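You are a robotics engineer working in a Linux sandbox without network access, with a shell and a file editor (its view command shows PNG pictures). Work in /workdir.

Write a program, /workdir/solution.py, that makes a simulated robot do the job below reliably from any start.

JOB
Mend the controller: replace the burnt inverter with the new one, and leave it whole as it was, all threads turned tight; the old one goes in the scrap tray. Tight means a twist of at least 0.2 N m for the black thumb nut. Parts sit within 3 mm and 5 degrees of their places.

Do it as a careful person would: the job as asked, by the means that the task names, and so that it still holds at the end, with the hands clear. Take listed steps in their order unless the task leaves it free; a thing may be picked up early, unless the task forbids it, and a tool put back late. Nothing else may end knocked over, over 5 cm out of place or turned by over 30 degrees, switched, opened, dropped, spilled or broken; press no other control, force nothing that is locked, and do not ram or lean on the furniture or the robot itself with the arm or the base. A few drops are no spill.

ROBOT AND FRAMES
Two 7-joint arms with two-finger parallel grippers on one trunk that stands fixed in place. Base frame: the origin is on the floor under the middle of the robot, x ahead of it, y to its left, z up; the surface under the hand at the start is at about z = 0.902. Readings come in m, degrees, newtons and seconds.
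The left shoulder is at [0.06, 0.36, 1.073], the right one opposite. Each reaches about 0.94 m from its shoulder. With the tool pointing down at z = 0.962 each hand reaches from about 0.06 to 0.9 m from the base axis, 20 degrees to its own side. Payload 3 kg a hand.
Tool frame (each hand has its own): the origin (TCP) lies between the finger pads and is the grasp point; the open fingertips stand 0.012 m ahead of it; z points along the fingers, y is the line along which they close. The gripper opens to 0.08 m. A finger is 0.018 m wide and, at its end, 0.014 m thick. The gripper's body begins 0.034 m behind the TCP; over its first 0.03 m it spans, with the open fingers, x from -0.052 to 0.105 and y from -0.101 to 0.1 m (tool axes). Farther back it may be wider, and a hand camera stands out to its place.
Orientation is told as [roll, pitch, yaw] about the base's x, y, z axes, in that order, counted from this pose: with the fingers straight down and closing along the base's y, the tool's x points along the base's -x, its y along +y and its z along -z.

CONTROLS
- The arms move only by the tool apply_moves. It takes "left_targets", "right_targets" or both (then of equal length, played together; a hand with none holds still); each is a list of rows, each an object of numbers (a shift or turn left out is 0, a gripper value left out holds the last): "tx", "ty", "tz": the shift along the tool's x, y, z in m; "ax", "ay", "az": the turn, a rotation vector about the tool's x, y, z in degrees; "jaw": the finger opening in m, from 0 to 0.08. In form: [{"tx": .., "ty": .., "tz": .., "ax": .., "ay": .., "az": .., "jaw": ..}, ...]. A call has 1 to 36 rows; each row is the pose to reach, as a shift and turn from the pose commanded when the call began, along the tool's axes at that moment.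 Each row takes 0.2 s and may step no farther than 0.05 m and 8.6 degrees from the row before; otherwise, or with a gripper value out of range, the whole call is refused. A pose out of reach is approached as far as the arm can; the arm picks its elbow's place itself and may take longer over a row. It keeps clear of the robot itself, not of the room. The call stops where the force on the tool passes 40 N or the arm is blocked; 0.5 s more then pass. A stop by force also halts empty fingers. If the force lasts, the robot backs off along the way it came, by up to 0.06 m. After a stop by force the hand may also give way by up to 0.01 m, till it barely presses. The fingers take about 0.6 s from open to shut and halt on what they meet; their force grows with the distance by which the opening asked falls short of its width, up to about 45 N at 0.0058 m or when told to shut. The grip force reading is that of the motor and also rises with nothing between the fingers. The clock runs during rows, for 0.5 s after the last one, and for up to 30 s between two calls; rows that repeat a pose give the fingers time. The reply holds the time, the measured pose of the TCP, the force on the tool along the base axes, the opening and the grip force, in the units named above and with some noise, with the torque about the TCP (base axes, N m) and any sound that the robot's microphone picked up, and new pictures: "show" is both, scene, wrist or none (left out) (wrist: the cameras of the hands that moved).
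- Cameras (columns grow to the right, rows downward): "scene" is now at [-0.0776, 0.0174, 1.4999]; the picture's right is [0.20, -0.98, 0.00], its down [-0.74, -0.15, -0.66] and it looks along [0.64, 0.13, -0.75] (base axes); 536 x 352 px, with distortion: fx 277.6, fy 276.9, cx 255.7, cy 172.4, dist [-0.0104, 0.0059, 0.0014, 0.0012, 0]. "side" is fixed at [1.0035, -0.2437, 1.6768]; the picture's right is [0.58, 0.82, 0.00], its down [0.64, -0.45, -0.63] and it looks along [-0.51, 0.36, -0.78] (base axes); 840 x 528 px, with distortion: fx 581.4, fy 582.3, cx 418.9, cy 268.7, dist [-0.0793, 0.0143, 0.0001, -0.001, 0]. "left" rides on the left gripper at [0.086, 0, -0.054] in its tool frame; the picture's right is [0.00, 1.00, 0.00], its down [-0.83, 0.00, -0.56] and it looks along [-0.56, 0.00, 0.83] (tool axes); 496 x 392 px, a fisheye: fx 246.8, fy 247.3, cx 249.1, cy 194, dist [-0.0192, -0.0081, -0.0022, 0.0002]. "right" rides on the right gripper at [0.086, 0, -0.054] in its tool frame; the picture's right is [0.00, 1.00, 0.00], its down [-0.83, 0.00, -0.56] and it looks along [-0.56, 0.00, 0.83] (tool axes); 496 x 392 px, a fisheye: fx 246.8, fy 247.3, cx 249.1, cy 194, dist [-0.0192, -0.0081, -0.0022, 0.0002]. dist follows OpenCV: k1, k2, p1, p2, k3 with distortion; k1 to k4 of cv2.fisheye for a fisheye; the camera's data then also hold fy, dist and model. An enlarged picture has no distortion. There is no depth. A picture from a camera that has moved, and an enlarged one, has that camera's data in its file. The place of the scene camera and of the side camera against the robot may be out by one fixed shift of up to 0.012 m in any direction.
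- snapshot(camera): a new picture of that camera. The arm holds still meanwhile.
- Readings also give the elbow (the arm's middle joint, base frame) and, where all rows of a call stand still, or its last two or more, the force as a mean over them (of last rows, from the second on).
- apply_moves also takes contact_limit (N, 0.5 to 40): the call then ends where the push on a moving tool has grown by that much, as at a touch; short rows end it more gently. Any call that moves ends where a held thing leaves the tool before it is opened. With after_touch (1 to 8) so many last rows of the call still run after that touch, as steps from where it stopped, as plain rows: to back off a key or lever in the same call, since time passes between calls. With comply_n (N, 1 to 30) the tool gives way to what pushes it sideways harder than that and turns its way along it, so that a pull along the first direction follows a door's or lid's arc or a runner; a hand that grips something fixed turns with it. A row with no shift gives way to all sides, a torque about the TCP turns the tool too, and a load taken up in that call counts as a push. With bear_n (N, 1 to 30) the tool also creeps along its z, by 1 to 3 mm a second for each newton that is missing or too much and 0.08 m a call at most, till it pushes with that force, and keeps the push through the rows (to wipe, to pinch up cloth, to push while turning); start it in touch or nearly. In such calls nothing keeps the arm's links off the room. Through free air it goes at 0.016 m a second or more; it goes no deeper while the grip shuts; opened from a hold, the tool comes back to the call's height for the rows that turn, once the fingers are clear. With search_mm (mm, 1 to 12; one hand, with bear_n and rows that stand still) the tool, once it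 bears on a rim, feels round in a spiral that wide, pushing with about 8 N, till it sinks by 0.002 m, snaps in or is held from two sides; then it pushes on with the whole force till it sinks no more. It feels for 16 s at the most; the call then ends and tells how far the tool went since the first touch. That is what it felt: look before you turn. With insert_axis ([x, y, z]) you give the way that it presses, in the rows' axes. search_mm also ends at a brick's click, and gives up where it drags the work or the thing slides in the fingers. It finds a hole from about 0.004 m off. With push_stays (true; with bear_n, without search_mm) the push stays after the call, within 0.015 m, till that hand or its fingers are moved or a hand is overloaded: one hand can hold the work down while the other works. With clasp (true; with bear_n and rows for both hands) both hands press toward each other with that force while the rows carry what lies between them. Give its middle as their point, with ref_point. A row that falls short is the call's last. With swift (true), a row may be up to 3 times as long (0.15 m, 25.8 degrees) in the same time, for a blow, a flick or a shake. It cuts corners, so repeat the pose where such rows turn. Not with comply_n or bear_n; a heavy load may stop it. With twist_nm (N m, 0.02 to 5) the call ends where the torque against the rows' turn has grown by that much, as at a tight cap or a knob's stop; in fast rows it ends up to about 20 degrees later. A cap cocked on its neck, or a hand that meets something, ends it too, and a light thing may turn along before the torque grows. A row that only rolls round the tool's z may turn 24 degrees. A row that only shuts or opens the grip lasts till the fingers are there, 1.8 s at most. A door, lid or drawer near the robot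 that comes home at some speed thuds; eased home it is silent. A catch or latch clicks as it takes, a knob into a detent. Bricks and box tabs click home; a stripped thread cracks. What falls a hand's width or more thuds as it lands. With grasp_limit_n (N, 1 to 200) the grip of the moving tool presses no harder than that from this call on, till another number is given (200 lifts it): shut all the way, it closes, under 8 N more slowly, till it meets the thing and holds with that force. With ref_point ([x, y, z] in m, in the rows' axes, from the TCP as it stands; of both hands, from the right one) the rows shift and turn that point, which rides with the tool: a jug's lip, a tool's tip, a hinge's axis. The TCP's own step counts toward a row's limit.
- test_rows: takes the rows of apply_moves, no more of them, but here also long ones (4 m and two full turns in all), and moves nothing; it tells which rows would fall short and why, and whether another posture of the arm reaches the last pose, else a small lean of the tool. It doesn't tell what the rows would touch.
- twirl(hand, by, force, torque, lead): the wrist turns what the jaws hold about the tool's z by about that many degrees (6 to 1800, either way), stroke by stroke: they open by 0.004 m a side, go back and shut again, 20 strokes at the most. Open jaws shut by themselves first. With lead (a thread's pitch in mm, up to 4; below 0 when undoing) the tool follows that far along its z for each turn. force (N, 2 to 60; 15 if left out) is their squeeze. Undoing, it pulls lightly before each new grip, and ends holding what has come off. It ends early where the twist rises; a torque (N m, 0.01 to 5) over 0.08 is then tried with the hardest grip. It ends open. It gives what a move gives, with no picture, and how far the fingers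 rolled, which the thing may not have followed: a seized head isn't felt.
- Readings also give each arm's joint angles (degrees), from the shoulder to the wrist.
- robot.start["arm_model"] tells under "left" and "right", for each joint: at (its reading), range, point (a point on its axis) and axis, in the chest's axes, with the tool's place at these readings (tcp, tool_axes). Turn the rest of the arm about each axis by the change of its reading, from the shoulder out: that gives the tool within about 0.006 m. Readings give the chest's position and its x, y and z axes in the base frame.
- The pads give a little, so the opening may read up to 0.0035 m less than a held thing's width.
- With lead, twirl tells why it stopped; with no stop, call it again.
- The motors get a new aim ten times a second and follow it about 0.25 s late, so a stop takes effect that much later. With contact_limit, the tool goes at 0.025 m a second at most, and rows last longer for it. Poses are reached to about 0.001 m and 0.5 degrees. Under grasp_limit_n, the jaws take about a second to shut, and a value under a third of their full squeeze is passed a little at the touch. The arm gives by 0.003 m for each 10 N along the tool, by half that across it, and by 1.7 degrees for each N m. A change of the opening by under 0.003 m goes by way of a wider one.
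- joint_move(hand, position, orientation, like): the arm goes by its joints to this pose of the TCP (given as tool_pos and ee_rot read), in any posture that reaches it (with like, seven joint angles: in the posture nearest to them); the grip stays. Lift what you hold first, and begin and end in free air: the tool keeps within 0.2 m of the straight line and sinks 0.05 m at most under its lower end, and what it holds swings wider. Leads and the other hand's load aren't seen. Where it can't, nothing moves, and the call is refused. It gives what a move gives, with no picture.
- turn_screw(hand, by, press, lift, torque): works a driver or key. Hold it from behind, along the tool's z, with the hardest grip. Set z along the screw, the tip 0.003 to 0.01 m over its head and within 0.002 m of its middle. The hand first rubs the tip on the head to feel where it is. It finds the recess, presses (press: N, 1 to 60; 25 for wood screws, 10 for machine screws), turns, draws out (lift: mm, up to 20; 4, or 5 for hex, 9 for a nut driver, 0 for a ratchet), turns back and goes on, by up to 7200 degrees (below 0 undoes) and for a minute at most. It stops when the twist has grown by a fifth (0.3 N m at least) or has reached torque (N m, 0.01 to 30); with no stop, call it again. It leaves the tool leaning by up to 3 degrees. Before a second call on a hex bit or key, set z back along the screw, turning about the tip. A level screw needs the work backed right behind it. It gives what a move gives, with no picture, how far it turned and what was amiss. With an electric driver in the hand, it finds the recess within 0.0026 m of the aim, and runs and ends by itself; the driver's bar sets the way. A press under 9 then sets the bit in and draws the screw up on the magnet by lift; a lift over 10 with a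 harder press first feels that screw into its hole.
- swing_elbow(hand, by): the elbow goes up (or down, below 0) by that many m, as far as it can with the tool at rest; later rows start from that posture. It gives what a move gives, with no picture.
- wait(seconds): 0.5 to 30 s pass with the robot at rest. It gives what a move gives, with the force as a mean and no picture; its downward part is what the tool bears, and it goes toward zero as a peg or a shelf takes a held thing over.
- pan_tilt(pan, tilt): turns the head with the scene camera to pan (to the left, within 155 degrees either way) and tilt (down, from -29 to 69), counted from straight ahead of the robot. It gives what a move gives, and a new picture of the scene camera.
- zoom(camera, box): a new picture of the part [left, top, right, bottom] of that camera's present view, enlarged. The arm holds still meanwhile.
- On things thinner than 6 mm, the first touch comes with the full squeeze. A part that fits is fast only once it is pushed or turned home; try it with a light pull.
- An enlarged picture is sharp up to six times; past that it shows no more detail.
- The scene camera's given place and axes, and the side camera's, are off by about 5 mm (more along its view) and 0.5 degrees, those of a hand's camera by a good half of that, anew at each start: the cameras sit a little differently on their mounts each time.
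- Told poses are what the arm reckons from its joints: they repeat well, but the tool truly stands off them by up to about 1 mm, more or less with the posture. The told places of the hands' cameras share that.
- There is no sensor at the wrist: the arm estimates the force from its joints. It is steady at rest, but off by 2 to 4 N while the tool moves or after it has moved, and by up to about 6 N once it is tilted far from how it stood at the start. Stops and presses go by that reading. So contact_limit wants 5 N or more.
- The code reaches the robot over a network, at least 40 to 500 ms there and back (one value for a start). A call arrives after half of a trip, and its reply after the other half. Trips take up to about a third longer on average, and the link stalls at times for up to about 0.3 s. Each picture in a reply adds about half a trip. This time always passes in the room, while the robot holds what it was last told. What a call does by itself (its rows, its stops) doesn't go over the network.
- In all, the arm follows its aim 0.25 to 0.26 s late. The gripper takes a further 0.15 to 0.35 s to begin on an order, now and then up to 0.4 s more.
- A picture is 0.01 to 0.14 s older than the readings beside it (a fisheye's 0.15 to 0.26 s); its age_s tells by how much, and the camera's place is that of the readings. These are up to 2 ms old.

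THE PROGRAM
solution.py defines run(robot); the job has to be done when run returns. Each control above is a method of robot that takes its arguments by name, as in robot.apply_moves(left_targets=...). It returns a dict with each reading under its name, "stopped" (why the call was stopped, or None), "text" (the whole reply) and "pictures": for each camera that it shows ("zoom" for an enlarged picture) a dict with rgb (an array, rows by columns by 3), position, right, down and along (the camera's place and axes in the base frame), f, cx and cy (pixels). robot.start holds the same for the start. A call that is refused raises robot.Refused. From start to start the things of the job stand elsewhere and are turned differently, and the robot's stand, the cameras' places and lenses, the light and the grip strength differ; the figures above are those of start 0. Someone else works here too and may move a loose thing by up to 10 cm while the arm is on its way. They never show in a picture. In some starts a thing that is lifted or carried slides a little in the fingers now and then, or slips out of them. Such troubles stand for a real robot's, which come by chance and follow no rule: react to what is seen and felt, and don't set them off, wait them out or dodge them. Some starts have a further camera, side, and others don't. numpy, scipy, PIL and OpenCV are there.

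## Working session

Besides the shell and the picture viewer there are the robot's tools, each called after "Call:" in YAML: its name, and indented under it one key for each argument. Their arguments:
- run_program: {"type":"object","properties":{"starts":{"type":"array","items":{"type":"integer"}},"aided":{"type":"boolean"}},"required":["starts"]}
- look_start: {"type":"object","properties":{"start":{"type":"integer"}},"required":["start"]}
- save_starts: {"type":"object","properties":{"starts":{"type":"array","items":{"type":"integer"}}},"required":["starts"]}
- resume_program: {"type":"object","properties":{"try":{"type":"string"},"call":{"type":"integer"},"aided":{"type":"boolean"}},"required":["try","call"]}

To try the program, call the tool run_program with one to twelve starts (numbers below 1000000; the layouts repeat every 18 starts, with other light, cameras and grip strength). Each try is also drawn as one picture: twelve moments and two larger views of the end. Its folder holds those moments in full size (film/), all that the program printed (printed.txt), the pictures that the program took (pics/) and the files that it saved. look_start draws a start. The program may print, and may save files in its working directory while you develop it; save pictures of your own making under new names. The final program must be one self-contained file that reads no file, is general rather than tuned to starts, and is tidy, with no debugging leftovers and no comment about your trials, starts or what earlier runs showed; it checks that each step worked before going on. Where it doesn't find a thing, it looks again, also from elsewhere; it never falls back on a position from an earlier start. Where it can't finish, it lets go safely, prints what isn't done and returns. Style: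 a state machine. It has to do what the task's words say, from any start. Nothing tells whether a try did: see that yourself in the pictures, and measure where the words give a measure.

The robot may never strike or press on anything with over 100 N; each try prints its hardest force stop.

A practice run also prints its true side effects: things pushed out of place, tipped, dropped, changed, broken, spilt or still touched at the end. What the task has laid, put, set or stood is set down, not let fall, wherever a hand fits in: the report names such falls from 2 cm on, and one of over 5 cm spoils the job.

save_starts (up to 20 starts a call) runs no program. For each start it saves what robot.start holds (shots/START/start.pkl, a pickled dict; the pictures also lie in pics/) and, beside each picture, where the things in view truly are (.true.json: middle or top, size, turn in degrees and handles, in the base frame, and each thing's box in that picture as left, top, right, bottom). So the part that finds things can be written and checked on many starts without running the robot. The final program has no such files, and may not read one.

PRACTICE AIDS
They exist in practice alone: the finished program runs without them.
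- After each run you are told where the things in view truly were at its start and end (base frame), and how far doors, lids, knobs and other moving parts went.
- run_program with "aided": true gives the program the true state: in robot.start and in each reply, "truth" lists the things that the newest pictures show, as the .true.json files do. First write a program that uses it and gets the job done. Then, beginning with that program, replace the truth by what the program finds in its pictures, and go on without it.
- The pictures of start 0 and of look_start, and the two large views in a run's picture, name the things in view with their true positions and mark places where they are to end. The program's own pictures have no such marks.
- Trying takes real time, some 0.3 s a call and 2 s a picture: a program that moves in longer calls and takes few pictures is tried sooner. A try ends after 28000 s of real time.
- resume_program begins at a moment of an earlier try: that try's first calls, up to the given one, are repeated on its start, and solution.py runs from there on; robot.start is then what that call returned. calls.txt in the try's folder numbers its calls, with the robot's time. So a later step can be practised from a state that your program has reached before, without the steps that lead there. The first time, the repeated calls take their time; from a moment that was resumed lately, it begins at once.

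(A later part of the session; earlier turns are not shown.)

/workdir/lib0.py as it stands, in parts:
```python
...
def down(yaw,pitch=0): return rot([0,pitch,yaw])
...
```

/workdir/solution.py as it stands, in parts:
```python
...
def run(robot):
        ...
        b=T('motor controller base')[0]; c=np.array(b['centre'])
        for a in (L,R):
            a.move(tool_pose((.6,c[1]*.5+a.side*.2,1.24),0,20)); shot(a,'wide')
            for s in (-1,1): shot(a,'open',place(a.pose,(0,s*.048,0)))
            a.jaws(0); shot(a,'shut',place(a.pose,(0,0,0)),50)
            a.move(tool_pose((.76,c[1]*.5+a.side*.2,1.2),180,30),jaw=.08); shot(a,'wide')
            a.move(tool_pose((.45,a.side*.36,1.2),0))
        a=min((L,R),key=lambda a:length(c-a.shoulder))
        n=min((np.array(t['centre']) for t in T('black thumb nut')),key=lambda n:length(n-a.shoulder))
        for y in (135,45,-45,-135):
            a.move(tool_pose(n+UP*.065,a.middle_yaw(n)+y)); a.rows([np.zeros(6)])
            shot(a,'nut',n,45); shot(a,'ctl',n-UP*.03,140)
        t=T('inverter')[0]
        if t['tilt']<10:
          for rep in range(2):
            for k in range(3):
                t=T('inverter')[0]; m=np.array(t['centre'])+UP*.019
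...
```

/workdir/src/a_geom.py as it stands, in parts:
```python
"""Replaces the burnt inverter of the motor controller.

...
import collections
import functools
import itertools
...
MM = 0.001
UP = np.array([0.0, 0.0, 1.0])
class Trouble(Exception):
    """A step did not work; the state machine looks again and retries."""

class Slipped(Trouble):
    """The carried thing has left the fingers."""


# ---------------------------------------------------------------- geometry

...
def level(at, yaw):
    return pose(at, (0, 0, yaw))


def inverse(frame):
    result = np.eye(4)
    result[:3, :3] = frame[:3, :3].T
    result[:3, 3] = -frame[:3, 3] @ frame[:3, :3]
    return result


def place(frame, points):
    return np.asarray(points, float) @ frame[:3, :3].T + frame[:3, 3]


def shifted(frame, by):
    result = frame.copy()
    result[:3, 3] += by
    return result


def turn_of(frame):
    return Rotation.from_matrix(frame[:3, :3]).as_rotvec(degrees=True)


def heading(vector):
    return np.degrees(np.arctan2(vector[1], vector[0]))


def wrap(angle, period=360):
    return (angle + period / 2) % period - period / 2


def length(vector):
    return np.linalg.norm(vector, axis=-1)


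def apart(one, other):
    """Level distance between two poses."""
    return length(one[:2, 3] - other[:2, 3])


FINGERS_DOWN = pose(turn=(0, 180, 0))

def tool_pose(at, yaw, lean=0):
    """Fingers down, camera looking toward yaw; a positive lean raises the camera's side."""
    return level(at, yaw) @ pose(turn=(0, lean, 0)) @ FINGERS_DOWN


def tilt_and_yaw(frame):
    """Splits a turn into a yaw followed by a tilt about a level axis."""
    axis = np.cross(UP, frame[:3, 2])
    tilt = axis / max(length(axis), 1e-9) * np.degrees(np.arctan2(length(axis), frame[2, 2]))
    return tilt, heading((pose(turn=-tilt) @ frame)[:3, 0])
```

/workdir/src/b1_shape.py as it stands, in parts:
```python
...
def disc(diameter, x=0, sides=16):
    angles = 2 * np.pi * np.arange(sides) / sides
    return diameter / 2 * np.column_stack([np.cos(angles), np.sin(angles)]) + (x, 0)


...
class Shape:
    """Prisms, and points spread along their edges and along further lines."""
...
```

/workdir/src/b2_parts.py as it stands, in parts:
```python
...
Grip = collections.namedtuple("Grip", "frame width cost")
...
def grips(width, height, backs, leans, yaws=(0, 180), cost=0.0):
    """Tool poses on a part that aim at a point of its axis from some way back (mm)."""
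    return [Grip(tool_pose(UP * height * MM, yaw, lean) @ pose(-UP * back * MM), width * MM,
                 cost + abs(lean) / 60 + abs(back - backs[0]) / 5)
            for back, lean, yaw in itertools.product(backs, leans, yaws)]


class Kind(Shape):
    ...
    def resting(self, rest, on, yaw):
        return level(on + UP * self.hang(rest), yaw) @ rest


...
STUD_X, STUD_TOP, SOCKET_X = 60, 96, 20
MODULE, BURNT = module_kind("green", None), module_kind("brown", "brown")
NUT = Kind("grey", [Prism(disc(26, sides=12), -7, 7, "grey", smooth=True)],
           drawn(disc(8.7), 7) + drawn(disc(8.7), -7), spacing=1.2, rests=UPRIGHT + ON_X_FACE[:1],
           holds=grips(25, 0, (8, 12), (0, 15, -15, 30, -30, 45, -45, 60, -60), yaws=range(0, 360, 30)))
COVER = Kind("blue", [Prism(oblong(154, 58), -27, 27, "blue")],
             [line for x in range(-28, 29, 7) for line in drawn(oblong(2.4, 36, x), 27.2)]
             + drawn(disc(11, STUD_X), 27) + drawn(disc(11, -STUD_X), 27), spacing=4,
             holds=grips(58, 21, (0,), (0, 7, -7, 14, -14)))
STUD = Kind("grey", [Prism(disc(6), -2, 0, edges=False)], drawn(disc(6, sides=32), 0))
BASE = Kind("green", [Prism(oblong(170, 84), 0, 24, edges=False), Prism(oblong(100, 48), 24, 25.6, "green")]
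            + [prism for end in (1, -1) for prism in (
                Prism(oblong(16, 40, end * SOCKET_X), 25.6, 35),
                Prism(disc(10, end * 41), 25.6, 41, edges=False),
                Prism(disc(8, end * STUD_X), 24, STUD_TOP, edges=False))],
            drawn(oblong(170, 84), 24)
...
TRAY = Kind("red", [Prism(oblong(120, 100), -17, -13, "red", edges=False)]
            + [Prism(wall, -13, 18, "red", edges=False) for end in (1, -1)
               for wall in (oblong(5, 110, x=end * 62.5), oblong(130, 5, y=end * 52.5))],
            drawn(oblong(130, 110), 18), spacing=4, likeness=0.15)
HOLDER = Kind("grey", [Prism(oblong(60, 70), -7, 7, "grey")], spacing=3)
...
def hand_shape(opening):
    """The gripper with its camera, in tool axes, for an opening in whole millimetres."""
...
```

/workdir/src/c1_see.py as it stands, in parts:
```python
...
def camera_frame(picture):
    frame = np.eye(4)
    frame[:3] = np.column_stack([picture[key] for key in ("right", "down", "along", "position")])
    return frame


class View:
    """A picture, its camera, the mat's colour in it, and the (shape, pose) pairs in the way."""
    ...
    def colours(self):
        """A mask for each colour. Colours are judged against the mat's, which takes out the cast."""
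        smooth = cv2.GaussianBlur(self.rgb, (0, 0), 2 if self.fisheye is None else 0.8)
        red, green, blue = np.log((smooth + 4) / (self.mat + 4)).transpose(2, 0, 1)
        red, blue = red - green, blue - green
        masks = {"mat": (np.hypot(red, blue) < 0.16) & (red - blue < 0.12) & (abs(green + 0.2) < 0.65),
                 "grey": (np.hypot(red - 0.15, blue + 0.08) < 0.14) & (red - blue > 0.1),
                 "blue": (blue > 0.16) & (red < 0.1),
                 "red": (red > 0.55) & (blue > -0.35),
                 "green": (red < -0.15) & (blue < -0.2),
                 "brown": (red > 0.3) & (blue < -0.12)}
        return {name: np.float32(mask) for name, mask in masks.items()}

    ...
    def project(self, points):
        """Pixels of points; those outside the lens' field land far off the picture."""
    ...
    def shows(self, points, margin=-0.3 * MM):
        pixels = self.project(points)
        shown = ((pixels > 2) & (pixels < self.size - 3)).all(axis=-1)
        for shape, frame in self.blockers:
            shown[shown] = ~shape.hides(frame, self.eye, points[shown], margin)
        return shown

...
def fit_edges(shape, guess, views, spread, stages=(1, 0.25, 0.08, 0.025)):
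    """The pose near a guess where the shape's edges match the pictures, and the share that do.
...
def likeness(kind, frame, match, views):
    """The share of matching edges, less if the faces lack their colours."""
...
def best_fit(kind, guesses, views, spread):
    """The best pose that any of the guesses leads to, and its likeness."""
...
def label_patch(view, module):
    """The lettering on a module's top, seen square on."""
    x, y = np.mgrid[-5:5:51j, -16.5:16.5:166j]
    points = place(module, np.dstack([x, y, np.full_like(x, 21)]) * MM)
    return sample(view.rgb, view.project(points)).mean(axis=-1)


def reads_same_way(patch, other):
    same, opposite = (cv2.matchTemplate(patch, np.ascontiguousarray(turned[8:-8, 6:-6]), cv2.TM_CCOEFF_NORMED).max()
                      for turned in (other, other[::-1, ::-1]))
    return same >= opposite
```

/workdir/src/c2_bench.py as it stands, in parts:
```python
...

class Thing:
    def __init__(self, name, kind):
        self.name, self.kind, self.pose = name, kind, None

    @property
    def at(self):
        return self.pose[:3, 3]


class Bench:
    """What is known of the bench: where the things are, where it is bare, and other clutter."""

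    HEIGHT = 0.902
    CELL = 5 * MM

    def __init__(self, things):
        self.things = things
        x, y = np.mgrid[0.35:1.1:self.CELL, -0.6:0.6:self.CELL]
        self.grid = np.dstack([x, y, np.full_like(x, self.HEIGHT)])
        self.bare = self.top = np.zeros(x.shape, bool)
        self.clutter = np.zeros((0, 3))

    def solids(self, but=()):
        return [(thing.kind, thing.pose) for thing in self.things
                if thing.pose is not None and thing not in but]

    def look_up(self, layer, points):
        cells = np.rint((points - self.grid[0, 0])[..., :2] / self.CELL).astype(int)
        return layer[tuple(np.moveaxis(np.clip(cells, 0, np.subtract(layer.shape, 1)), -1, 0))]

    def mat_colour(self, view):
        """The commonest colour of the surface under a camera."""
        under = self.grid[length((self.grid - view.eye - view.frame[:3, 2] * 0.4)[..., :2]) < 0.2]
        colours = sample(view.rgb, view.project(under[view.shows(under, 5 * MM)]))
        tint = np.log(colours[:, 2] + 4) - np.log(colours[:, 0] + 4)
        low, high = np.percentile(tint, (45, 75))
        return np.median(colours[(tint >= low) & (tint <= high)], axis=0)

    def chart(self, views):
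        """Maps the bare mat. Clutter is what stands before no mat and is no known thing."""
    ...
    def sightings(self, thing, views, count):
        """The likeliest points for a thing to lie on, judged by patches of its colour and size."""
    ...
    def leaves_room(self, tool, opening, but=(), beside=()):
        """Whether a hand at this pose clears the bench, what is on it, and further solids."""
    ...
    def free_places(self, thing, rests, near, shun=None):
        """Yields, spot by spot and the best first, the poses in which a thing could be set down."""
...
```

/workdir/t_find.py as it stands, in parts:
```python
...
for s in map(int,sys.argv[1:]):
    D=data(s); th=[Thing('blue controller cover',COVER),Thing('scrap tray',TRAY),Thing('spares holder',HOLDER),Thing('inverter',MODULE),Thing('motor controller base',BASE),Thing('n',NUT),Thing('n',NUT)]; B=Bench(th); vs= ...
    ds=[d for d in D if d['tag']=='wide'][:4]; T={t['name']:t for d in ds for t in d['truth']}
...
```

View /workdir/v/m.png

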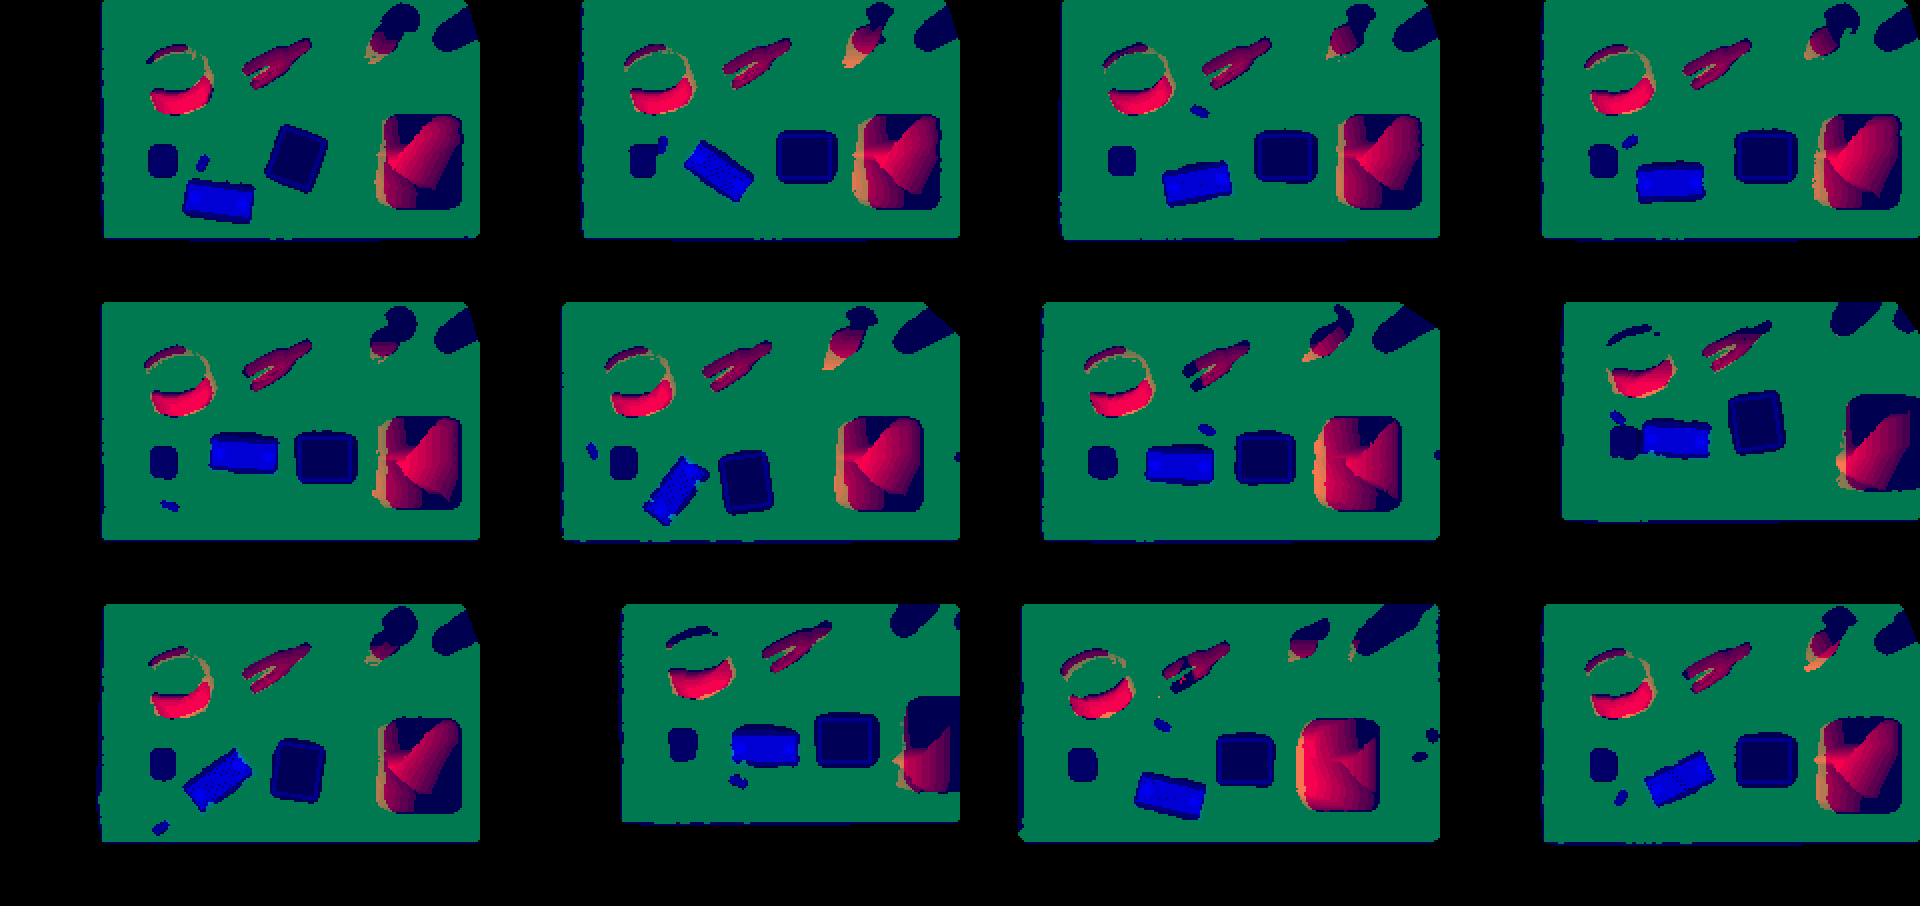

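```bash
cd /workdir && sed -i 's/"grey"/"black"/g' src/b2_parts.py && python - <<'E'
s=open('src/c1_see.py').read()
s=s.replace('''"grey": (np.hypot(red - 0.15, blue + 0.08) < 0.14) & (red - blue > 0.1),''','''"black": (np.hypot(red - 0.15, blue + 0.08) < 0.14) & (red - blue > 0.1) & (green < 0.1),''')
s=s.replace('''"brown": (red > 0.3) & (blue < -0.12)''','''"brown": (red > 0.28) & (blue < -0.35 * red)''')
open('src/c1_see.py','w').write(s)

s=open('src/a_geom.py').read()
s=s.replace('''class Slipped(Trouble):
    """The carried thing has left the fingers."""


''','')
s=s.replace('''FINGERS_DOWN =''','''def angle_between(one, other):
    return np.degrees(np.arccos(np.clip((np.sum(one[:3, :3] * other[:3, :3]) - 1) / 2, -1, 1)))


HALF_TURN = pose(turn=(0, 0, 180))
FINGERS_DOWN =''',1)
open('src/a_geom.py','w').write(s)

s=open('src/b2_parts.py').read()
s+='''def finger_shape(opening):
    """The edges of both fingertips that face the hand's camera."""
    lines = np.array([[(10.5, 8.1, -6.2), (10.4, 8.1, 7.0)], [(10.6, 12.8, -6.0), (10.6, 12.7, 7.2)],
                      [(9.8, 1.0, 9.0), (9.8, 12.5, 9.0)], [(9.9, 6.7, -6.7), (-7.2, 6.6, -6.8)],
                      [(-6.3, 1.0, -6.4), (-6.3, 6.0, -6.5)]]) * MM + (0, opening / 2, 0)
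    return Shape(hand_shape(0).prisms[:1], [*lines, *lines * (1, -1, 1)], spacing=1)


'''
open('src/b2_parts.py','w').write(s)

s=open('src/c2_bench.py').read()
i,j=s.index('class Thing'),s.index('class Bench')
s=s[:i]+'''class Thing:
    """A thing lies loose, sits in a seat of its carrier, or has no known pose."""

    def __init__(self, name, kind, carrier=None, seat=None):
        self.name, self.kind, self.carrier, self.seat = name, kind, carrier, seat
        self.seated, self.loose_pose = False, None

    @property
    def home(self):
        return None if self.seat is None or self.carrier.pose is None else self.carrier.pose @ self.seat

    @property
    def pose(self):
        return self.home if self.seated else self.loose_pose

    @pose.setter
    def pose(self, frame):
        if self.seated:
            self.carrier.pose = None if frame is None else frame @ inverse(self.seat)
        else:
            self.loose_pose = frame

    @property
    def at(self):
        return self.pose[:3, 3]

    def unseat(self):
        self.loose_pose, self.seated = self.pose, False


'''+s[j:]
open('src/c2_bench.py','w').write(s)
E
cat > src/d_arm.py <<'E'
# ---------------------------------------------------------------- the arms

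FULL_GRIP = 200
STILL = np.zeros(6)


def row(step, **jaw):
    return dict(zip(("tx", "ty", "tz", "ax", "ay", "az"), map(float, step)), **jaw)


class Link:
    """The robot, with its latest readings."""

    def __init__(self, robot):
        self.robot, self.readings = robot, dict(robot.start)

    def call(self, control, **arguments):
        try:
            reply = getattr(self.robot, control)(**arguments)
        except self.robot.Refused as refusal:
            raise Trouble(f"{control} was refused: {refusal}") from refusal
        self.readings.update(reply)
        return reply


class Arm:
    STRETCH = 0.705        # shoulder to wrist, with the elbow still a little bent
    WRIST_BACK = 0.207     # the wrist lies this far behind the TCP ...
    WRIST_ASIDE = 0.088    # ... and this far off the tool's axis
    ROLL = 150             # usable roll to each side of the last joint's middle
    GIVE = np.array([0.15, 0.15, 0.3]) * MM             # for each newton, along the tool's axes
    FREE_AIR = Bench.HEIGHT + (STUD_TOP + 14) * MM      # hands and loads travel above this

    def __init__(self, link, name):
        self.link, self.name = link, name
        self.side = 1 if name == "left" else -1
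        model, picture = link.readings["arm_model"][name], link.readings["pictures"][name]
        self.shoulder = np.add(link.readings["chest position"], model["point"][0])
        self.roll_middle = np.mean(model["range"][6])
        self.easy_posture = [float(angle) for angle in model["at"]]
        self.parking = tool_pose((0.48, self.side * 0.36, Bench.HEIGHT + 0.32), -45 * self.side)
        self.lens = View(picture, inverse(self.pose) @ camera_frame(picture))
        self.mount, self.mount_match, self.mat = self.lens.frame, 0.0, None
        self.load = self.load_pose = self.load_width = None

    # readings

    def read(self, what):
        return np.array(self.link.readings[f"{self.name}_{what}"], float)

    @property
    def pose(self):
        turn = Rotation.from_euler("xyz", self.read("ee_rot"), degrees=True)
        return pose(self.read("tool_pos"), turn.as_rotvec(degrees=True)) @ FINGERS_DOWN

    @property
    def width(self):
        return float(self.read("width"))

    def solids(self, tool):
        """The hand and its load with the tool at a pose."""
        load = [(self.load.kind, tool @ self.load_pose)] if self.load else []
        return [(hand_shape(round(self.width / MM)), tool), *load]

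    def wrench(self, seconds=0.8):
        """The mean force and torque at rest."""
        self.link.call("wait", seconds=seconds)
        return self.read("wrist_force"), self.read("moment")

    # reach

    def wrist(self, tool):
        return tool[:3, 3] - self.WRIST_BACK * tool[:3, 2] - self.shoulder

    def stretch(self, tool):
        wrist = self.wrist(tool)
        along = wrist @ tool[:3, 2]
        return np.hypot(length(wrist - along * tool[:3, 2]) - self.WRIST_ASIDE, along)

    def roll(self, tool):
        """The tool's roll from the middle of its range, counted like a yaw, with the elbow up."""
        wrist = self.wrist(tool)
        forearm = np.array([*wrist[:2] / length(wrist[:2]), -0.2]) @ tool[:3, :3]
        return wrap(heading(-forearm) - self.side * self.roll_middle)

    def middle_yaw(self, at):
        return heading(at - self.shoulder) + self.side * self.roll_middle

    def raised(self, tool, hang=0.0):
        """The pose straight above, where the hand and a load hanging so far under the TCP are free."""
        hang = max(hang, -(hand_shape(80).corners @ tool[2, :3]).min())
        return shifted(tool, UP * max(0.0, self.FREE_AIR + hang - tool[2, 3]))

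    def strain(self, tool, hang=0.0):
        """How awkward a pose is, together with the lift from it; infinite if it is out of reach."""
        lean = np.degrees(np.arccos(np.clip(-tool[2, 2], -1, 1)))
        if lean > 65:
            return np.inf
        stretch, roll = self.stretch(self.raised(tool, hang)), abs(self.roll(tool))
        if not 0.33 < stretch < self.STRETCH or roll > self.ROLL:
            return np.inf
        return lean / 40 + 15 * max(0.0, stretch - 0.65) + 0.6 * (roll / self.ROLL) ** 4

    # moves

    def play(self, rows, **options):
        """Plays rows and tells whether they ended at a touch."""
        stopped = self.link.call("apply_moves", **{f"{self.name}_targets": rows}, **options)["stopped"]
        if self.load and self.width < self.load_width - 6 * MM:
            name, self.load = self.load.name, None
            raise Trouble(f"the {name} slipped out of the fingers")
        if stopped and "contact_limit" not in options:
            raise Trouble(stopped)
        return bool(stopped)

    def jaws(self, width, force=FULL_GRIP):
        self.play([row(STILL, jaw=float(min(width, 0.08)))], grasp_limit_n=force)

    def path(self, goals, step):
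        """Poses, a row apart, through the goals; the roll goes the way that the joint allows."""
        start = self.pose
        roll = self.side * (self.read("joint angles")[6] - self.roll_middle)
        for goal in goals:
            (tilt0, yaw0), (tilt1, yaw1) = (tilt_and_yaw(end @ FINGERS_DOWN) for end in (start, goal))
            sweep = self.roll(goal) - roll + heading(self.wrist(goal)) - heading(self.wrist(start))
            sweep += wrap(yaw1 - yaw0 - sweep)
            if abs(wrap(sweep)) < 20 and apart(start, goal) < 0.03:
                sweep = wrap(sweep)
            else:
                roll = self.roll(goal)
            shift = goal[:3, 3] - start[:3, 3]
            count = int(max(length(shift) / step, np.hypot(sweep, length(tilt1 - tilt0)) / 6.5)) + 1
            for part in np.arange(1, count + 1) / count:
                yield (pose(start[:3, 3] + part * shift, tilt0 + part * (tilt1 - tilt0))
                       @ tool_pose((0, 0, 0), yaw0 + part * sweep))
            start = goal

    def move(self, *goals, step=0.03, touch=None):
        """Moves through the goals. With touch (N), tells whether the tool met something."""
        options = {"contact_limit": touch} if touch else {}
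        todo = [*self.path(goals, step), goals[-1], goals[-1]]
        while todo:
            origin, rows = inverse(self.pose), []
            while todo and len(rows) < 36 and angle_between(self.pose, todo[0]) < 175:
                change = origin @ todo.pop(0)
                rows.append(row([*change[:3, 3], *turn_of(change)]))
            if self.play(rows, **options):
                return True
        return False

    def settle(self, goal, within=0.4 * MM):
        for _ in range(3):
            if length((self.pose - goal)[:3, 3]) > within or angle_between(self.pose, goal) > 0.5:
                self.move(goal)

    def hang(self, tool):
        if not self.load:
            return 0.0
        frame = tool @ self.load_pose
        return tool[2, 3] - frame[2, 3] + self.load.kind.hang(frame)

    def rise(self):
        goal = self.raised(self.pose, self.hang(self.pose))
        if goal[2, 3] - self.pose[2, 3] > 3 * MM:
            self.move(goal, step=0.012)

    def travel(self, tool):
        """Goes through the free air to the pose above this one."""
        self.rise()
        goal = self.raised(tool, self.hang(tool))
        way = [self.raised(between, self.hang(between)) for between in self.path([goal], 0.028)]
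        self.move(*way)
        if length((self.pose - goal)[:3, 3]) > 6 * MM or angle_between(self.pose, goal) > 4:
            raise Trouble(f"the {self.name} arm falls short of its goal")

    def lower(self, *goals):
        if self.move(*goals, step=5 * MM, touch=7):
            raise Trouble(f"the {self.name} hand met something on its way down")

    def press(self, newtons, unloaded):
        """Bears straight down on what the fingers hold; gives the shift that this took."""
        total = np.zeros(3)
        for _ in range(3):
            missing = newtons * UP - (self.wrench()[0] - unloaded)
            if length(missing) < 3.5 or length(total) > 10 * MM:
                break
            shift = -self.GIVE * (missing @ self.pose[:3, :3])
            self.play([row([*shift * part, 0, 0, 0]) for part in (0.33, 0.67, 1)])
            total += self.pose[:3, :3] @ shift
        return total

    def ease_off(self, shift):
        self.play([row([*-shift @ self.pose[:3, :3] * part, 0, 0, 0]) for part in (0.5, 1)])

    def seize(self, thing, grip):
        self.jaws(0)
        if abs(self.width + MM - grip.width) > 3 * MM:
            raise Trouble(f"the fingers did not close on the {thing.name}")
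        self.load, self.load_pose, self.load_width = thing, inverse(grip.frame), self.width
        thing.unseat()
        thing.pose = None

    def let_go(self):
        """Opens a little and draws the fingers out."""
        if self.load:
            self.load.pose, self.load = self.pose @ self.load_pose, None
        self.jaws(self.width + 12 * MM)
        back = self.pose @ pose((0, 0, -20 * MM))
        self.move(back, self.raised(back), step=0.012)

    def park(self):
        """Goes out of the other arm's way, and takes the easy posture again."""
        if apart(self.pose, self.parking) < 0.01:
            return
        self.rise()
        self.move(self.parking, step=0.045)
        if abs(self.read("joint angles")[2] - self.easy_posture[2]) > 20:
            with contextlib.suppress(Trouble):
                self.link.call("joint_move", hand=self.name, position=self.read("tool_pos").tolist(),
                               orientation=self.read("ee_rot").tolist(), like=self.easy_posture)

    # the hand's camera

    def snapshot(self):
        picture = self.link.call("snapshot", camera=self.name)["pictures"][self.name]
        return View(picture, self.pose @ self.mount, self.solids(self.pose), self.mat)

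    def enlarged(self, centre, radius):
        """An enlarged picture of a ball given in tool axes, or None if it is out of the picture."""
        pixel, size = self.lens.project(centre), self.lens.size
        if not self.lens.shows(centre):
            return None
        half = np.clip(self.lens.focal[0] * radius / length(centre - self.lens.eye), 35, 150)
        pixel = np.clip(pixel, half, size - half)
        box = [int(side) for side in (*pixel - half, *pixel + half)]
        return self.link.call("zoom", camera=self.name, box=box)["pictures"]["zoom"]

    def zoom(self, centre, radius, blockers):
        """A list with an enlarged view of a ball, empty if that is out of the picture."""
        picture = self.enlarged(place(inverse(self.pose), centre), radius)
        blockers = self.solids(self.pose) + blockers
        return [View(picture, self.pose @ self.mount, blockers, self.mat)] if picture else []

    def calibrate(self):
        """Finds how the camera sits on the hand from where it sees the open fingertips."""
        if self.mount_match > 0.65:
            return
        tips = [np.array([0, side * (self.width / 2 + 7 * MM), 0]) for side in (1, -1)]
        views = [View(self.enlarged(tip, 20 * MM), self.lens.frame) for tip in tips]
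        error, match = fit_edges(finger_shape(self.width), np.eye(4), views, (2.8, 2.8, 2.8, 0.12, 0.12, 0.12))
        if match > self.mount_match:
            self.mount, self.mount_match = inverse(error) @ self.lens.frame, match

    def measure_load(self):
        """Finds how the load sits in the fingers now."""
        kind = self.load.kind
        picture = self.enlarged(np.array([max(0.0, kind.radius - 0.05), 0, 5 * MM]), kind.radius + 6 * MM)
        views = [View(picture, self.mount, self.solids(np.eye(4))[:1], self.mat)]
        swing = np.degrees(MM / kind.radius)
        spread = (2, 0.4, 2, 0.5, 1.5 * swing, 8 if kind is NUT else 0.5)
        slides = [pose((x * MM, 0, z * MM), (0, turn * swing, 0)) @ self.load_pose
                  for x, z, turn in ((0, 0, 0), (0, 5, 0), (4, 2, 0), (-4, 2, 0), (0, 2, 5), (0, 2, -5))]
        frame, alike = best_fit(kind, slides, views, spread)
        if alike < kind.likeness:
            raise Trouble(f"the {self.load.name} is not seen in the fingers as it should be")
        self.load_pose = frame


E
sed -i 's/^import functools/import contextlib\nimport functools/' src/a_geom.py
cat > src/e_work.py <<'E'
# ---------------------------------------------------------------- finding and moving things

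Plan = collections.namedtuple("Plan", "cost arm grip goal")
PLAY = 17 * MM      # the fingers come down this much wider than the thing


def opening_for(grip):
    return min(0.08, grip.width + PLAY)


class Planner:
    """Chooses the arm and the grip with which one thing gets from pose to pose."""

    def __init__(self, bench, thing, choices):
        self.bench, self.thing, self.choices, self.checked = bench, thing, list(choices), {}

    def strain(self, arm, grip, frame):
        tool = frame @ grip.frame
        return arm.strain(tool, tool[2, 3] - frame[2, 3] + self.thing.kind.hang(frame))

    def has_room(self, grip, frame):
        key = (id(grip), frame.tobytes())
        if key not in self.checked:
            self.checked[key] = self.bench.leaves_room(frame @ grip.frame, opening_for(grip), [self.thing])
        return self.checked[key]

    def holds(self, frame):
        """The ways to hold the thing at a pose, the easiest first."""
        plans = [Plan(grip.cost + self.strain(arm, grip, frame), arm, grip, frame) for arm, grip in self.choices]
        return sorted((plan for plan in plans if plan.cost < np.inf and self.has_room(plan.grip, frame)),
                      key=lambda plan: plan.cost)

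    def carry(self, holds, goals):
        """The easiest of the holds that also works at one of the goals, or None."""
        plans = [Plan(cost + self.strain(arm, grip, goal) + angle_between(start, goal) / 300, arm, grip, goal)
                 for cost, arm, grip, start in holds for goal in goals]
        plans = sorted((plan for plan in plans if plan.cost < np.inf), key=lambda plan: plan.cost)
        return next((plan for plan in plans if self.has_room(plan.grip, plan.goal)), None)

    def detour(self, holds, goals):
        """A plan that sets the thing down where a better grip can be had, or None."""
        kind, near = self.thing.kind, np.array([0.62, self.thing.at[1] / 2, 0])
        last_holds = [plan for goal in goals for plan in self.holds(goal)[:12]]
        for poses in itertools.islice(self.bench.free_places(self.thing, kind.rests[:1], near), 60):
            legs = [(self.carry(holds, [stop]), stop) for stop in poses]
            legs = [(first, self.carry(last_holds, [stop])) for first, stop in legs if first]
            plans = [first._replace(cost=first.cost + second.cost) for first, second in legs if second]
            if plans:
                return min(plans, key=lambda plan: plan.cost)
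        rests = [rest for rest in kind.rests if rest[2, 2] > self.thing.pose[2, 2] + 0.5] or kind.rests
        return self.aside(holds, rests, near) or self.aside(holds, kind.rests, near)

    def aside(self, holds, rests, near, shun=None):
        places = itertools.islice(self.bench.free_places(self.thing, rests, near, shun), 250)
        return next(filter(None, (self.carry(holds, poses) for poses in places)), None)


class Worker:
    """Looks for things, takes them and sets them down."""

    LOOKOUTS = [((0.76, 0.21, 0.30), -125, 15), ((0.56, 0.26, 0.32), -80, 10),      # for the left hand
                ((0.70, 0.17, 0.22), -90, 5), ((0.58, 0.20, 0.22), -10, 25), ((0.80, 0.20, 0.22), -170, 30)]

    def __init__(self, robot, things):
        link = Link(robot)
        self.arms = [Arm(link, "left"), Arm(link, "right")]
        self.bench = Bench(things)
        self.lettering = None

    def other(self, arm):
        return self.arms[arm is self.arms[0]]

    def survey(self, needed, also=()):
        """Charts the bench from above, and finds the things anew, from more places if need be."""
        views, missing = [], {thing: thing.pose for thing in (*needed, *also)}
        for (x, y, z), yaw, lean in self.LOOKOUTS:
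            for arm in self.arms:
                if arm.width < 0.075:
                    arm.jaws(0.08)
                arm.travel(tool_pose((x, arm.side * y, Bench.HEIGHT + z), arm.side * yaw, lean))
                arm.calibrate()
                views.append(arm.snapshot())
                arm.mat = views[-1].mat = self.bench.mat_colour(views[-1])
            if len(views) > 2:
                self.bench.chart(views)
                for thing in missing:
                    thing.pose = None
                missing = {thing: last for thing, last in missing.items() if not self.confirm(thing, last)}
                missing = {thing: last for thing, last in missing.items() if not self.find(thing, last, views)}
                if not set(missing) & set(needed):
                    break
        self.bench.chart(views)
        for thing in needed:
            if thing in missing:
                raise Trouble(f"the {thing.name} is not to be seen")

    def far_views(self, thing, centre):
        blockers = self.bench.solids(but=[thing])
        return [view for arm in self.arms for view in arm.zoom(centre, thing.kind.radius + 25 * MM, blockers)]

    def confirm(self, thing, last):
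        """Looks whether a thing is still where it was; one that was lost may be back on its seat."""
        guess = thing.home if last is None else last
        return guess is not None and self.refit(thing, [guess], self.far_views(thing, guess[:3, 3]), 5)

    def find(self, thing, last, views):
        kind = thing.kind
        for spot in self.bench.sightings(thing, views, 6):
            guesses = [kind.resting(rest, spot, yaw) for rest in kind.rests for yaw in range(0, 180, 20)]
            if self.refit(thing, guesses, self.far_views(thing, guesses[0][:3, 3]), 8):
                if last is not None and angle_between(thing.pose, last) > angle_between(thing.pose @ HALF_TURN, last):
                    thing.pose = thing.pose @ HALF_TURN
                return True
        return False

    def refit(self, thing, guesses, views, doubt):
        """Takes the thing's pose from the views if they show it within some mm of a guess."""
        kind = thing.kind
        swing = np.degrees(MM / kind.radius)
        frame, alike = best_fit(kind, guesses, views, (doubt, doubt, 2, 0, 0, min(12, doubt * swing)))
        if not thing.seated and kind.grips:
            tilted, more_alike = best_fit(kind, [frame], views, (3, 3, 5, 3 * swing, 3 * swing, 2 * swing))
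            if more_alike > 1.25 * alike:
                frame, alike = tilted, more_alike
        taken = any(shape is kind and length((other - frame)[:3, 3]) < 10 * MM
                    for shape, other in self.bench.solids(but=[thing]))
        if alike < kind.likeness or taken:
            return False
        thing.pose = frame
        return True

    def close_views(self, arm, tool, centre, radius, but):
        """Views of a ball from two places; the hand ends above the given pose."""
        hover = arm.raised(tool, arm.hang(tool) + 10 * MM)
        beside = self.other(arm).solids(self.other(arm).pose)
        asides = [shifted(hover, level((0, 0, 0), way)[:3, :3] @ (0.07, 0, 0.02)) for way in range(0, 360, 30)]
        asides.sort(key=lambda aside: length(((aside @ arm.mount)[:3, 3] - centre)[:2]))
        asides = (aside for aside in asides
                  if arm.strain(aside) < np.inf and self.bench.leaves_room(aside, arm.width, beside=beside))
        views = []
        for stop in (*itertools.islice(asides, 1), hover):
            arm.travel(stop)
            views += arm.zoom(centre, radius, self.bench.solids(but))
        return views

    def locate(self, arm, thing, tool):
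        """Measures a thing's pose closely; the hand ends above the given pose."""
        views = self.close_views(arm, tool, thing.at, thing.kind.radius + 10 * MM, [thing])
        if not self.refit(thing, [thing.pose], views, 3):
            raise Trouble(f"the {thing.name} is not where it was")
        if thing.kind is MODULE and not thing.seated and thing.pose[2, 2] > 0.7:
            if not reads_same_way(label_patch(views[0], thing.pose), self.lettering):
                thing.pose = thing.pose @ HALF_TURN
        return views

    def reach_round(self, arm, tool, opening):
        """Brings the open fingers from above to a grasp pose."""
        if abs(arm.width - opening) > 3 * MM:
            arm.jaws(opening)
        before = tool @ pose((0, 0, -20 * MM))
        arm.travel(before)
        arm.lower(before, tool)
        arm.settle(tool)

    def take(self, thing, goals=None):
        """Picks a thing up in a grip that suits one of the goals, regripping it on the bench if need be."""
        looked_with = None
        for _ in range(10):
            planner = Planner(self.bench, thing, itertools.product(self.arms, thing.kind.grips))
            holds = planner.holds(thing.pose)
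            direct = planner.carry(holds, goals or [thing.pose])
            plan = direct or holds and planner.detour(holds, goals)
            if not plan:
                break
            arm, tool = plan.arm, thing.pose @ plan.grip.frame
            if arm is not looked_with:
                self.other(arm).park()
                self.locate(arm, thing, tool)
                looked_with = arm
                continue
            self.reach_round(arm, tool, opening_for(plan.grip))
            arm.seize(thing, plan.grip)
            arm.rise()
            if direct:
                return arm, plan.goal
            self.set_down(arm, plan.goal)
            looked_with = None
        raise Trouble(f"the {thing.name} cannot be gripped as it must be")

    def set_down(self, arm, goal):
        arm.travel(goal @ inverse(arm.load_pose))
        with contextlib.suppress(Trouble):
            arm.measure_load()
        tool = goal @ inverse(arm.load_pose)
        arm.lower(shifted(tool, UP * 7 * MM))
        arm.move(shifted(tool, -UP * 4 * MM), step=MM, touch=5)
        arm.let_go()

    def put_aside(self, arm, shun=None):
        """Sets the load down on a bare spot, upright if the grip allows."""
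        thing, frame = arm.load, arm.pose @ arm.load_pose
        holds = [Plan(0, arm, Grip(inverse(arm.load_pose), arm.width, 0), frame)]
        planner = Planner(self.bench, thing, [])
        near = frame[:3, 3] + 0.15 * (arm.shoulder - frame[:3, 3])
        plan = (planner.aside(holds, thing.kind.rests[:1], near, shun)
                or planner.aside(holds, thing.kind.rests, near, shun))
        if not plan:
            raise Trouble(f"there is no room to set the {thing.name} down")
        self.set_down(arm, plan.goal)
        self.locate(arm, thing, arm.pose)


E
cat > src/f_job.py <<'E'
# ---------------------------------------------------------------- the job

class Job(Worker):
    """The state machine. A state does what is still to do of its step, and names the next state."""

    PITCH = 1.25 * MM
    STROKE = 240           # a multiple of the 30 degrees between a nut's corners, which the pads' grooves take
    UNDO_STROKES = 11
    NUT_OPENING = 0.036
    LIGHT_GRIP = 12        # slips round a seated nut before the controller would turn with it
    TIGHT = 0.3            # N m; well over what is asked, as the torque reading is coarse
    TRIES = 5

    def __init__(self, robot):
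        self.base = Thing("controller", BASE)
        self.cover = Thing("cover", COVER, self.base, pose(UP * 51 * MM))
        self.nuts = [Thing("thumb nut", NUT, self.base, pose(np.array([end * STUD_X, 0, 85]) * MM))
                     for end in (1, -1)]
        self.burnt = Thing("burnt inverter", BURNT, self.base)
        self.sound = Thing("sound inverter", MODULE, self.base)
        self.spare = Thing("new inverter", MODULE, self.base)
        self.tray, self.holder = Thing("scrap tray", TRAY), Thing("spares holder", HOLDER)
        super().__init__(robot, [self.base, self.cover, *self.nuts, self.burnt, self.sound, self.spare,
                                 self.tray, self.holder])
        for part in (self.cover, *self.nuts):
            part.seated = True
        self.first_place, self.scrapped = None, False
        self.states = {"find the things": self.find_things,
                       "bring the controller within reach": self.draw_near,
                       "take the nuts off": self.remove_nuts,
                       "take the cover off": self.remove_cover,
                       "pull the burnt inverter": self.pull_burnt,
                       "put the burnt inverter in the scrap tray": self.scrap_burnt,
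                       "plug the new inverter in": self.fit_spare,
                       "put the cover on": self.fit_cover,
                       "do the nuts up tight": self.fit_nuts,
                       "put the controller back": self.put_back}

    def run(self):
        """Steps through the states. After trouble it looks again and repeats the state."""
        pending, failures = list(self.states), 0
        while pending and failures < self.TRIES:
            try:
                if failures:
                    self.clear_hands()
                    self.look_round()
                self.states[pending[0]]()
                pending, failures = pending[1:], 0
            except Trouble as trouble:
                print(f"{pending[0]}: {trouble}")
                failures += 1
        with contextlib.suppress(Trouble):
            self.clear_hands()
        print("Not done: " + "; ".join(pending) if pending else "The controller is mended.")

    def clear_hands(self):
        for arm in sorted(self.arms, key=lambda arm: arm.load is not None):
            if arm.load:
                with contextlib.suppress(Trouble):
                    self.put_aside(arm)
            if arm.load:
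                arm.move(shifted(arm.pose, UP * (Bench.HEIGHT - arm.pose[2, 3])), step=4 * MM, touch=6)
            if apart(arm.pose, arm.parking) > 0.01:
                arm.let_go()
                arm.park()

    def look_round(self):
        loose = [self.cover, self.spare, *self.nuts]
        needed = [self.cover if self.cover.seated else self.base] + [part for part in loose if not part.seated]
        scrap = [self.tray] + [self.burnt] * (self.burnt.seat is not None and not self.burnt.seated)
        if self.scrapped:
            self.survey(needed, also=[self.tray, self.holder])
        else:
            self.survey(needed + scrap, also=[self.holder])

    def handiest(self, at):
        return min(self.arms, key=lambda arm: length(at - arm.shoulder))

    def is_aside(self, thing):
        """Whether a thing lies on the bench, upright and clear of the controller."""
        low = thing.at[2] - thing.kind.hang(thing.pose) < Bench.HEIGHT + 3 * MM
        gap = BASE.distance(self.base.pose, place(thing.pose, thing.kind.skin)).min()
        return low and thing.pose[2, 2] > 0.98 and gap > 10 * MM

    def is_home(self, thing):
        turn = min(angle_between(thing.pose @ flip, thing.home) for flip in (np.eye(4), HALF_TURN))
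        return length((thing.pose - thing.home)[:3, 3]) < 2.5 * MM and turn < 4

    # the states

    def find_things(self):
        if any(thing.pose is None for thing in (self.base, self.spare, self.tray)):
            self.look_round()
        self.first_place = self.base.pose

    def draw_near(self):
        if self.in_reach(self.base.pose, 0):
            return
        for distance, way in itertools.product(np.arange(10, 101, 5) * MM, (180, 150, -150, 120, -120)):
            goal = shifted(self.base.pose, level((0, 0, 0), way)[:3, 0] * distance)
            others = self.bench.solids(but=[self.base, self.cover, *self.nuts])
            points = np.vstack([self.bench.clutter] + [place(frame, kind.skin) for kind, frame in others])
            if self.in_reach(goal, 5 * MM) and BASE.distance(goal, points).min() > 8 * MM:
                self.shift_controller(goal)
                return
        raise Trouble("the controller is out of reach")

    def remove_nuts(self):
        for nut in self.nuts:
            if self.on_stud(nut):
                self.put_aside(self.unscrew(nut), shun=self.spare.at)
            elif not self.is_aside(nut):
                self.put_aside(self.take(nut)[0], shun=self.spare.at)

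    def remove_cover(self):
        if not self.is_aside(self.cover):
            self.put_aside(self.take(self.cover)[0], shun=self.spare.at)

    def pull_burnt(self):
        if self.burnt.seat is None:
            self.tell_modules()
        if not self.is_home(self.burnt):
            return
        self.burnt.seated = True
        puller, grip, hold = self.plan_pull()
        helper = self.other(puller)
        puller.park()
        self.locate(helper, self.base, self.base.pose @ hold)
        self.reach_round(helper, self.base.pose @ hold, 0.028)
        unloaded = helper.wrench()[0]
        helper.jaws(0)
        if not 3 * MM < helper.width < 11 * MM:
            raise Trouble("the fingers did not close on the stud")
        pressed = helper.press(22, unloaded)
        self.locate(puller, self.base, self.burnt.pose @ grip.frame)
        self.reach_round(puller, self.burnt.pose @ grip.frame, opening_for(grip))
        puller.seize(self.burnt, grip)
        puller.move(shifted(puller.pose, UP * 18 * MM), step=1.5 * MM)
        helper.ease_off(pressed)
        helper.jaws(0.028)
        helper.move(helper.pose @ pose((0, 0, -0.06)))
        helper.park()

    def scrap_burnt(self):
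        if not any(arm.load for arm in self.arms) and self.in_tray(self.burnt):
            self.scrapped = True
            return
        arm = next((arm for arm in self.arms if arm.load), None) or self.take(self.burnt, self.tray_places())[0]
        if not self.plan_scrap(arm):
            self.put_aside(arm, shun=self.spare.at)
            arm = self.take(self.burnt, self.tray_places())[0]
        self.locate(arm, self.tray, self.plan_scrap(arm, must=True).goal @ inverse(arm.load_pose))
        self.set_down(arm, self.plan_scrap(arm, must=True).goal)
        self.scrapped = self.in_tray(self.burnt)
        if not self.scrapped:
            raise Trouble("the burnt inverter is not in the tray")

    def fit_spare(self):
        if not self.is_home(self.spare):
            arm, _ = self.take(self.spare, [self.spare.home])
            self.plug_in(arm)
            arm.let_go()
            self.check_home(arm, self.spare)
        self.spare.seated = True

    def fit_cover(self):
        if not self.is_home(self.cover):
            arm, _ = self.take(self.cover, [self.cover.home])
            self.locate(arm, self.base, self.cover.home @ inverse(arm.load_pose))
            self.slip_on(arm, self.cover.home, above=24 * MM, within=3 * MM)
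            arm.let_go()
            self.check_home(arm, self.cover)
        self.cover.seated = True

    def fit_nuts(self):
        for nut in self.nuts:
            if not self.on_stud(nut):
                self.start_nut(nut)
            if not nut.seated:
                self.screw_down(nut)

    def put_back(self):
        if apart(self.base.pose, self.first_place) > 0.035 or angle_between(self.base.pose, self.first_place) > 20:
            self.shift_controller(self.first_place)

    # the controller as a whole

    def in_reach(self, frame, spare):
        """Whether, with the controller there, an upright hand can work on each stud and on the cover."""
        spots = place(frame, np.array([(STUD_X, 0, 125), (-STUD_X, 0, 125), (0, 0, 125)]) * MM)
        return all(self.handiest(spot).stretch(tool_pose(spot, 0)) < Arm.STRETCH - spare for spot in spots)

    def shift_controller(self, goal):
        """Eases the shut controller along the bench by its cover."""
        target = goal @ self.cover.seat
        plans = [(arm.stretch(self.cover.pose @ grip.frame) + grip.cost / 50, arm, grip)
                 for arm, grip in itertools.product(self.arms, COVER.grips)
                 if abs(arm.roll(target @ grip.frame)) < 120]
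        _, arm, grip = min(plans, key=lambda plan: plan[0])
        self.other(arm).park()
        self.locate(arm, self.cover, self.cover.pose @ grip.frame)
        self.reach_round(arm, self.cover.pose @ grip.frame, 0.08)
        arm.jaws(0)
        tool = target @ grip.frame
        tool[2, 3] = arm.pose[2, 3]
        arm.move(shifted(arm.pose, UP * 2 * MM), shifted(tool, UP * 2 * MM), tool, step=3 * MM)
        arm.let_go()
        self.base.pose = goal
        self.locate(arm, self.cover, tool)

    def check_home(self, arm, part):
        """Measures a part and the controller in the same views."""
        part.pose = part.home
        views = self.close_views(arm, arm.pose, part.at, part.kind.radius + 30 * MM, [part, self.base])
        if self.refit(part, [part.home], views, 3):
            for view in views:
                view.blockers.append((part.kind, part.pose))
            self.refit(self.base, [self.base.pose], views, 2)
            if self.is_home(part):
                return
        raise Trouble(f"the {part.name} does not sit in its place")

    def slip_on(self, arm, goal, above, within, push=6):
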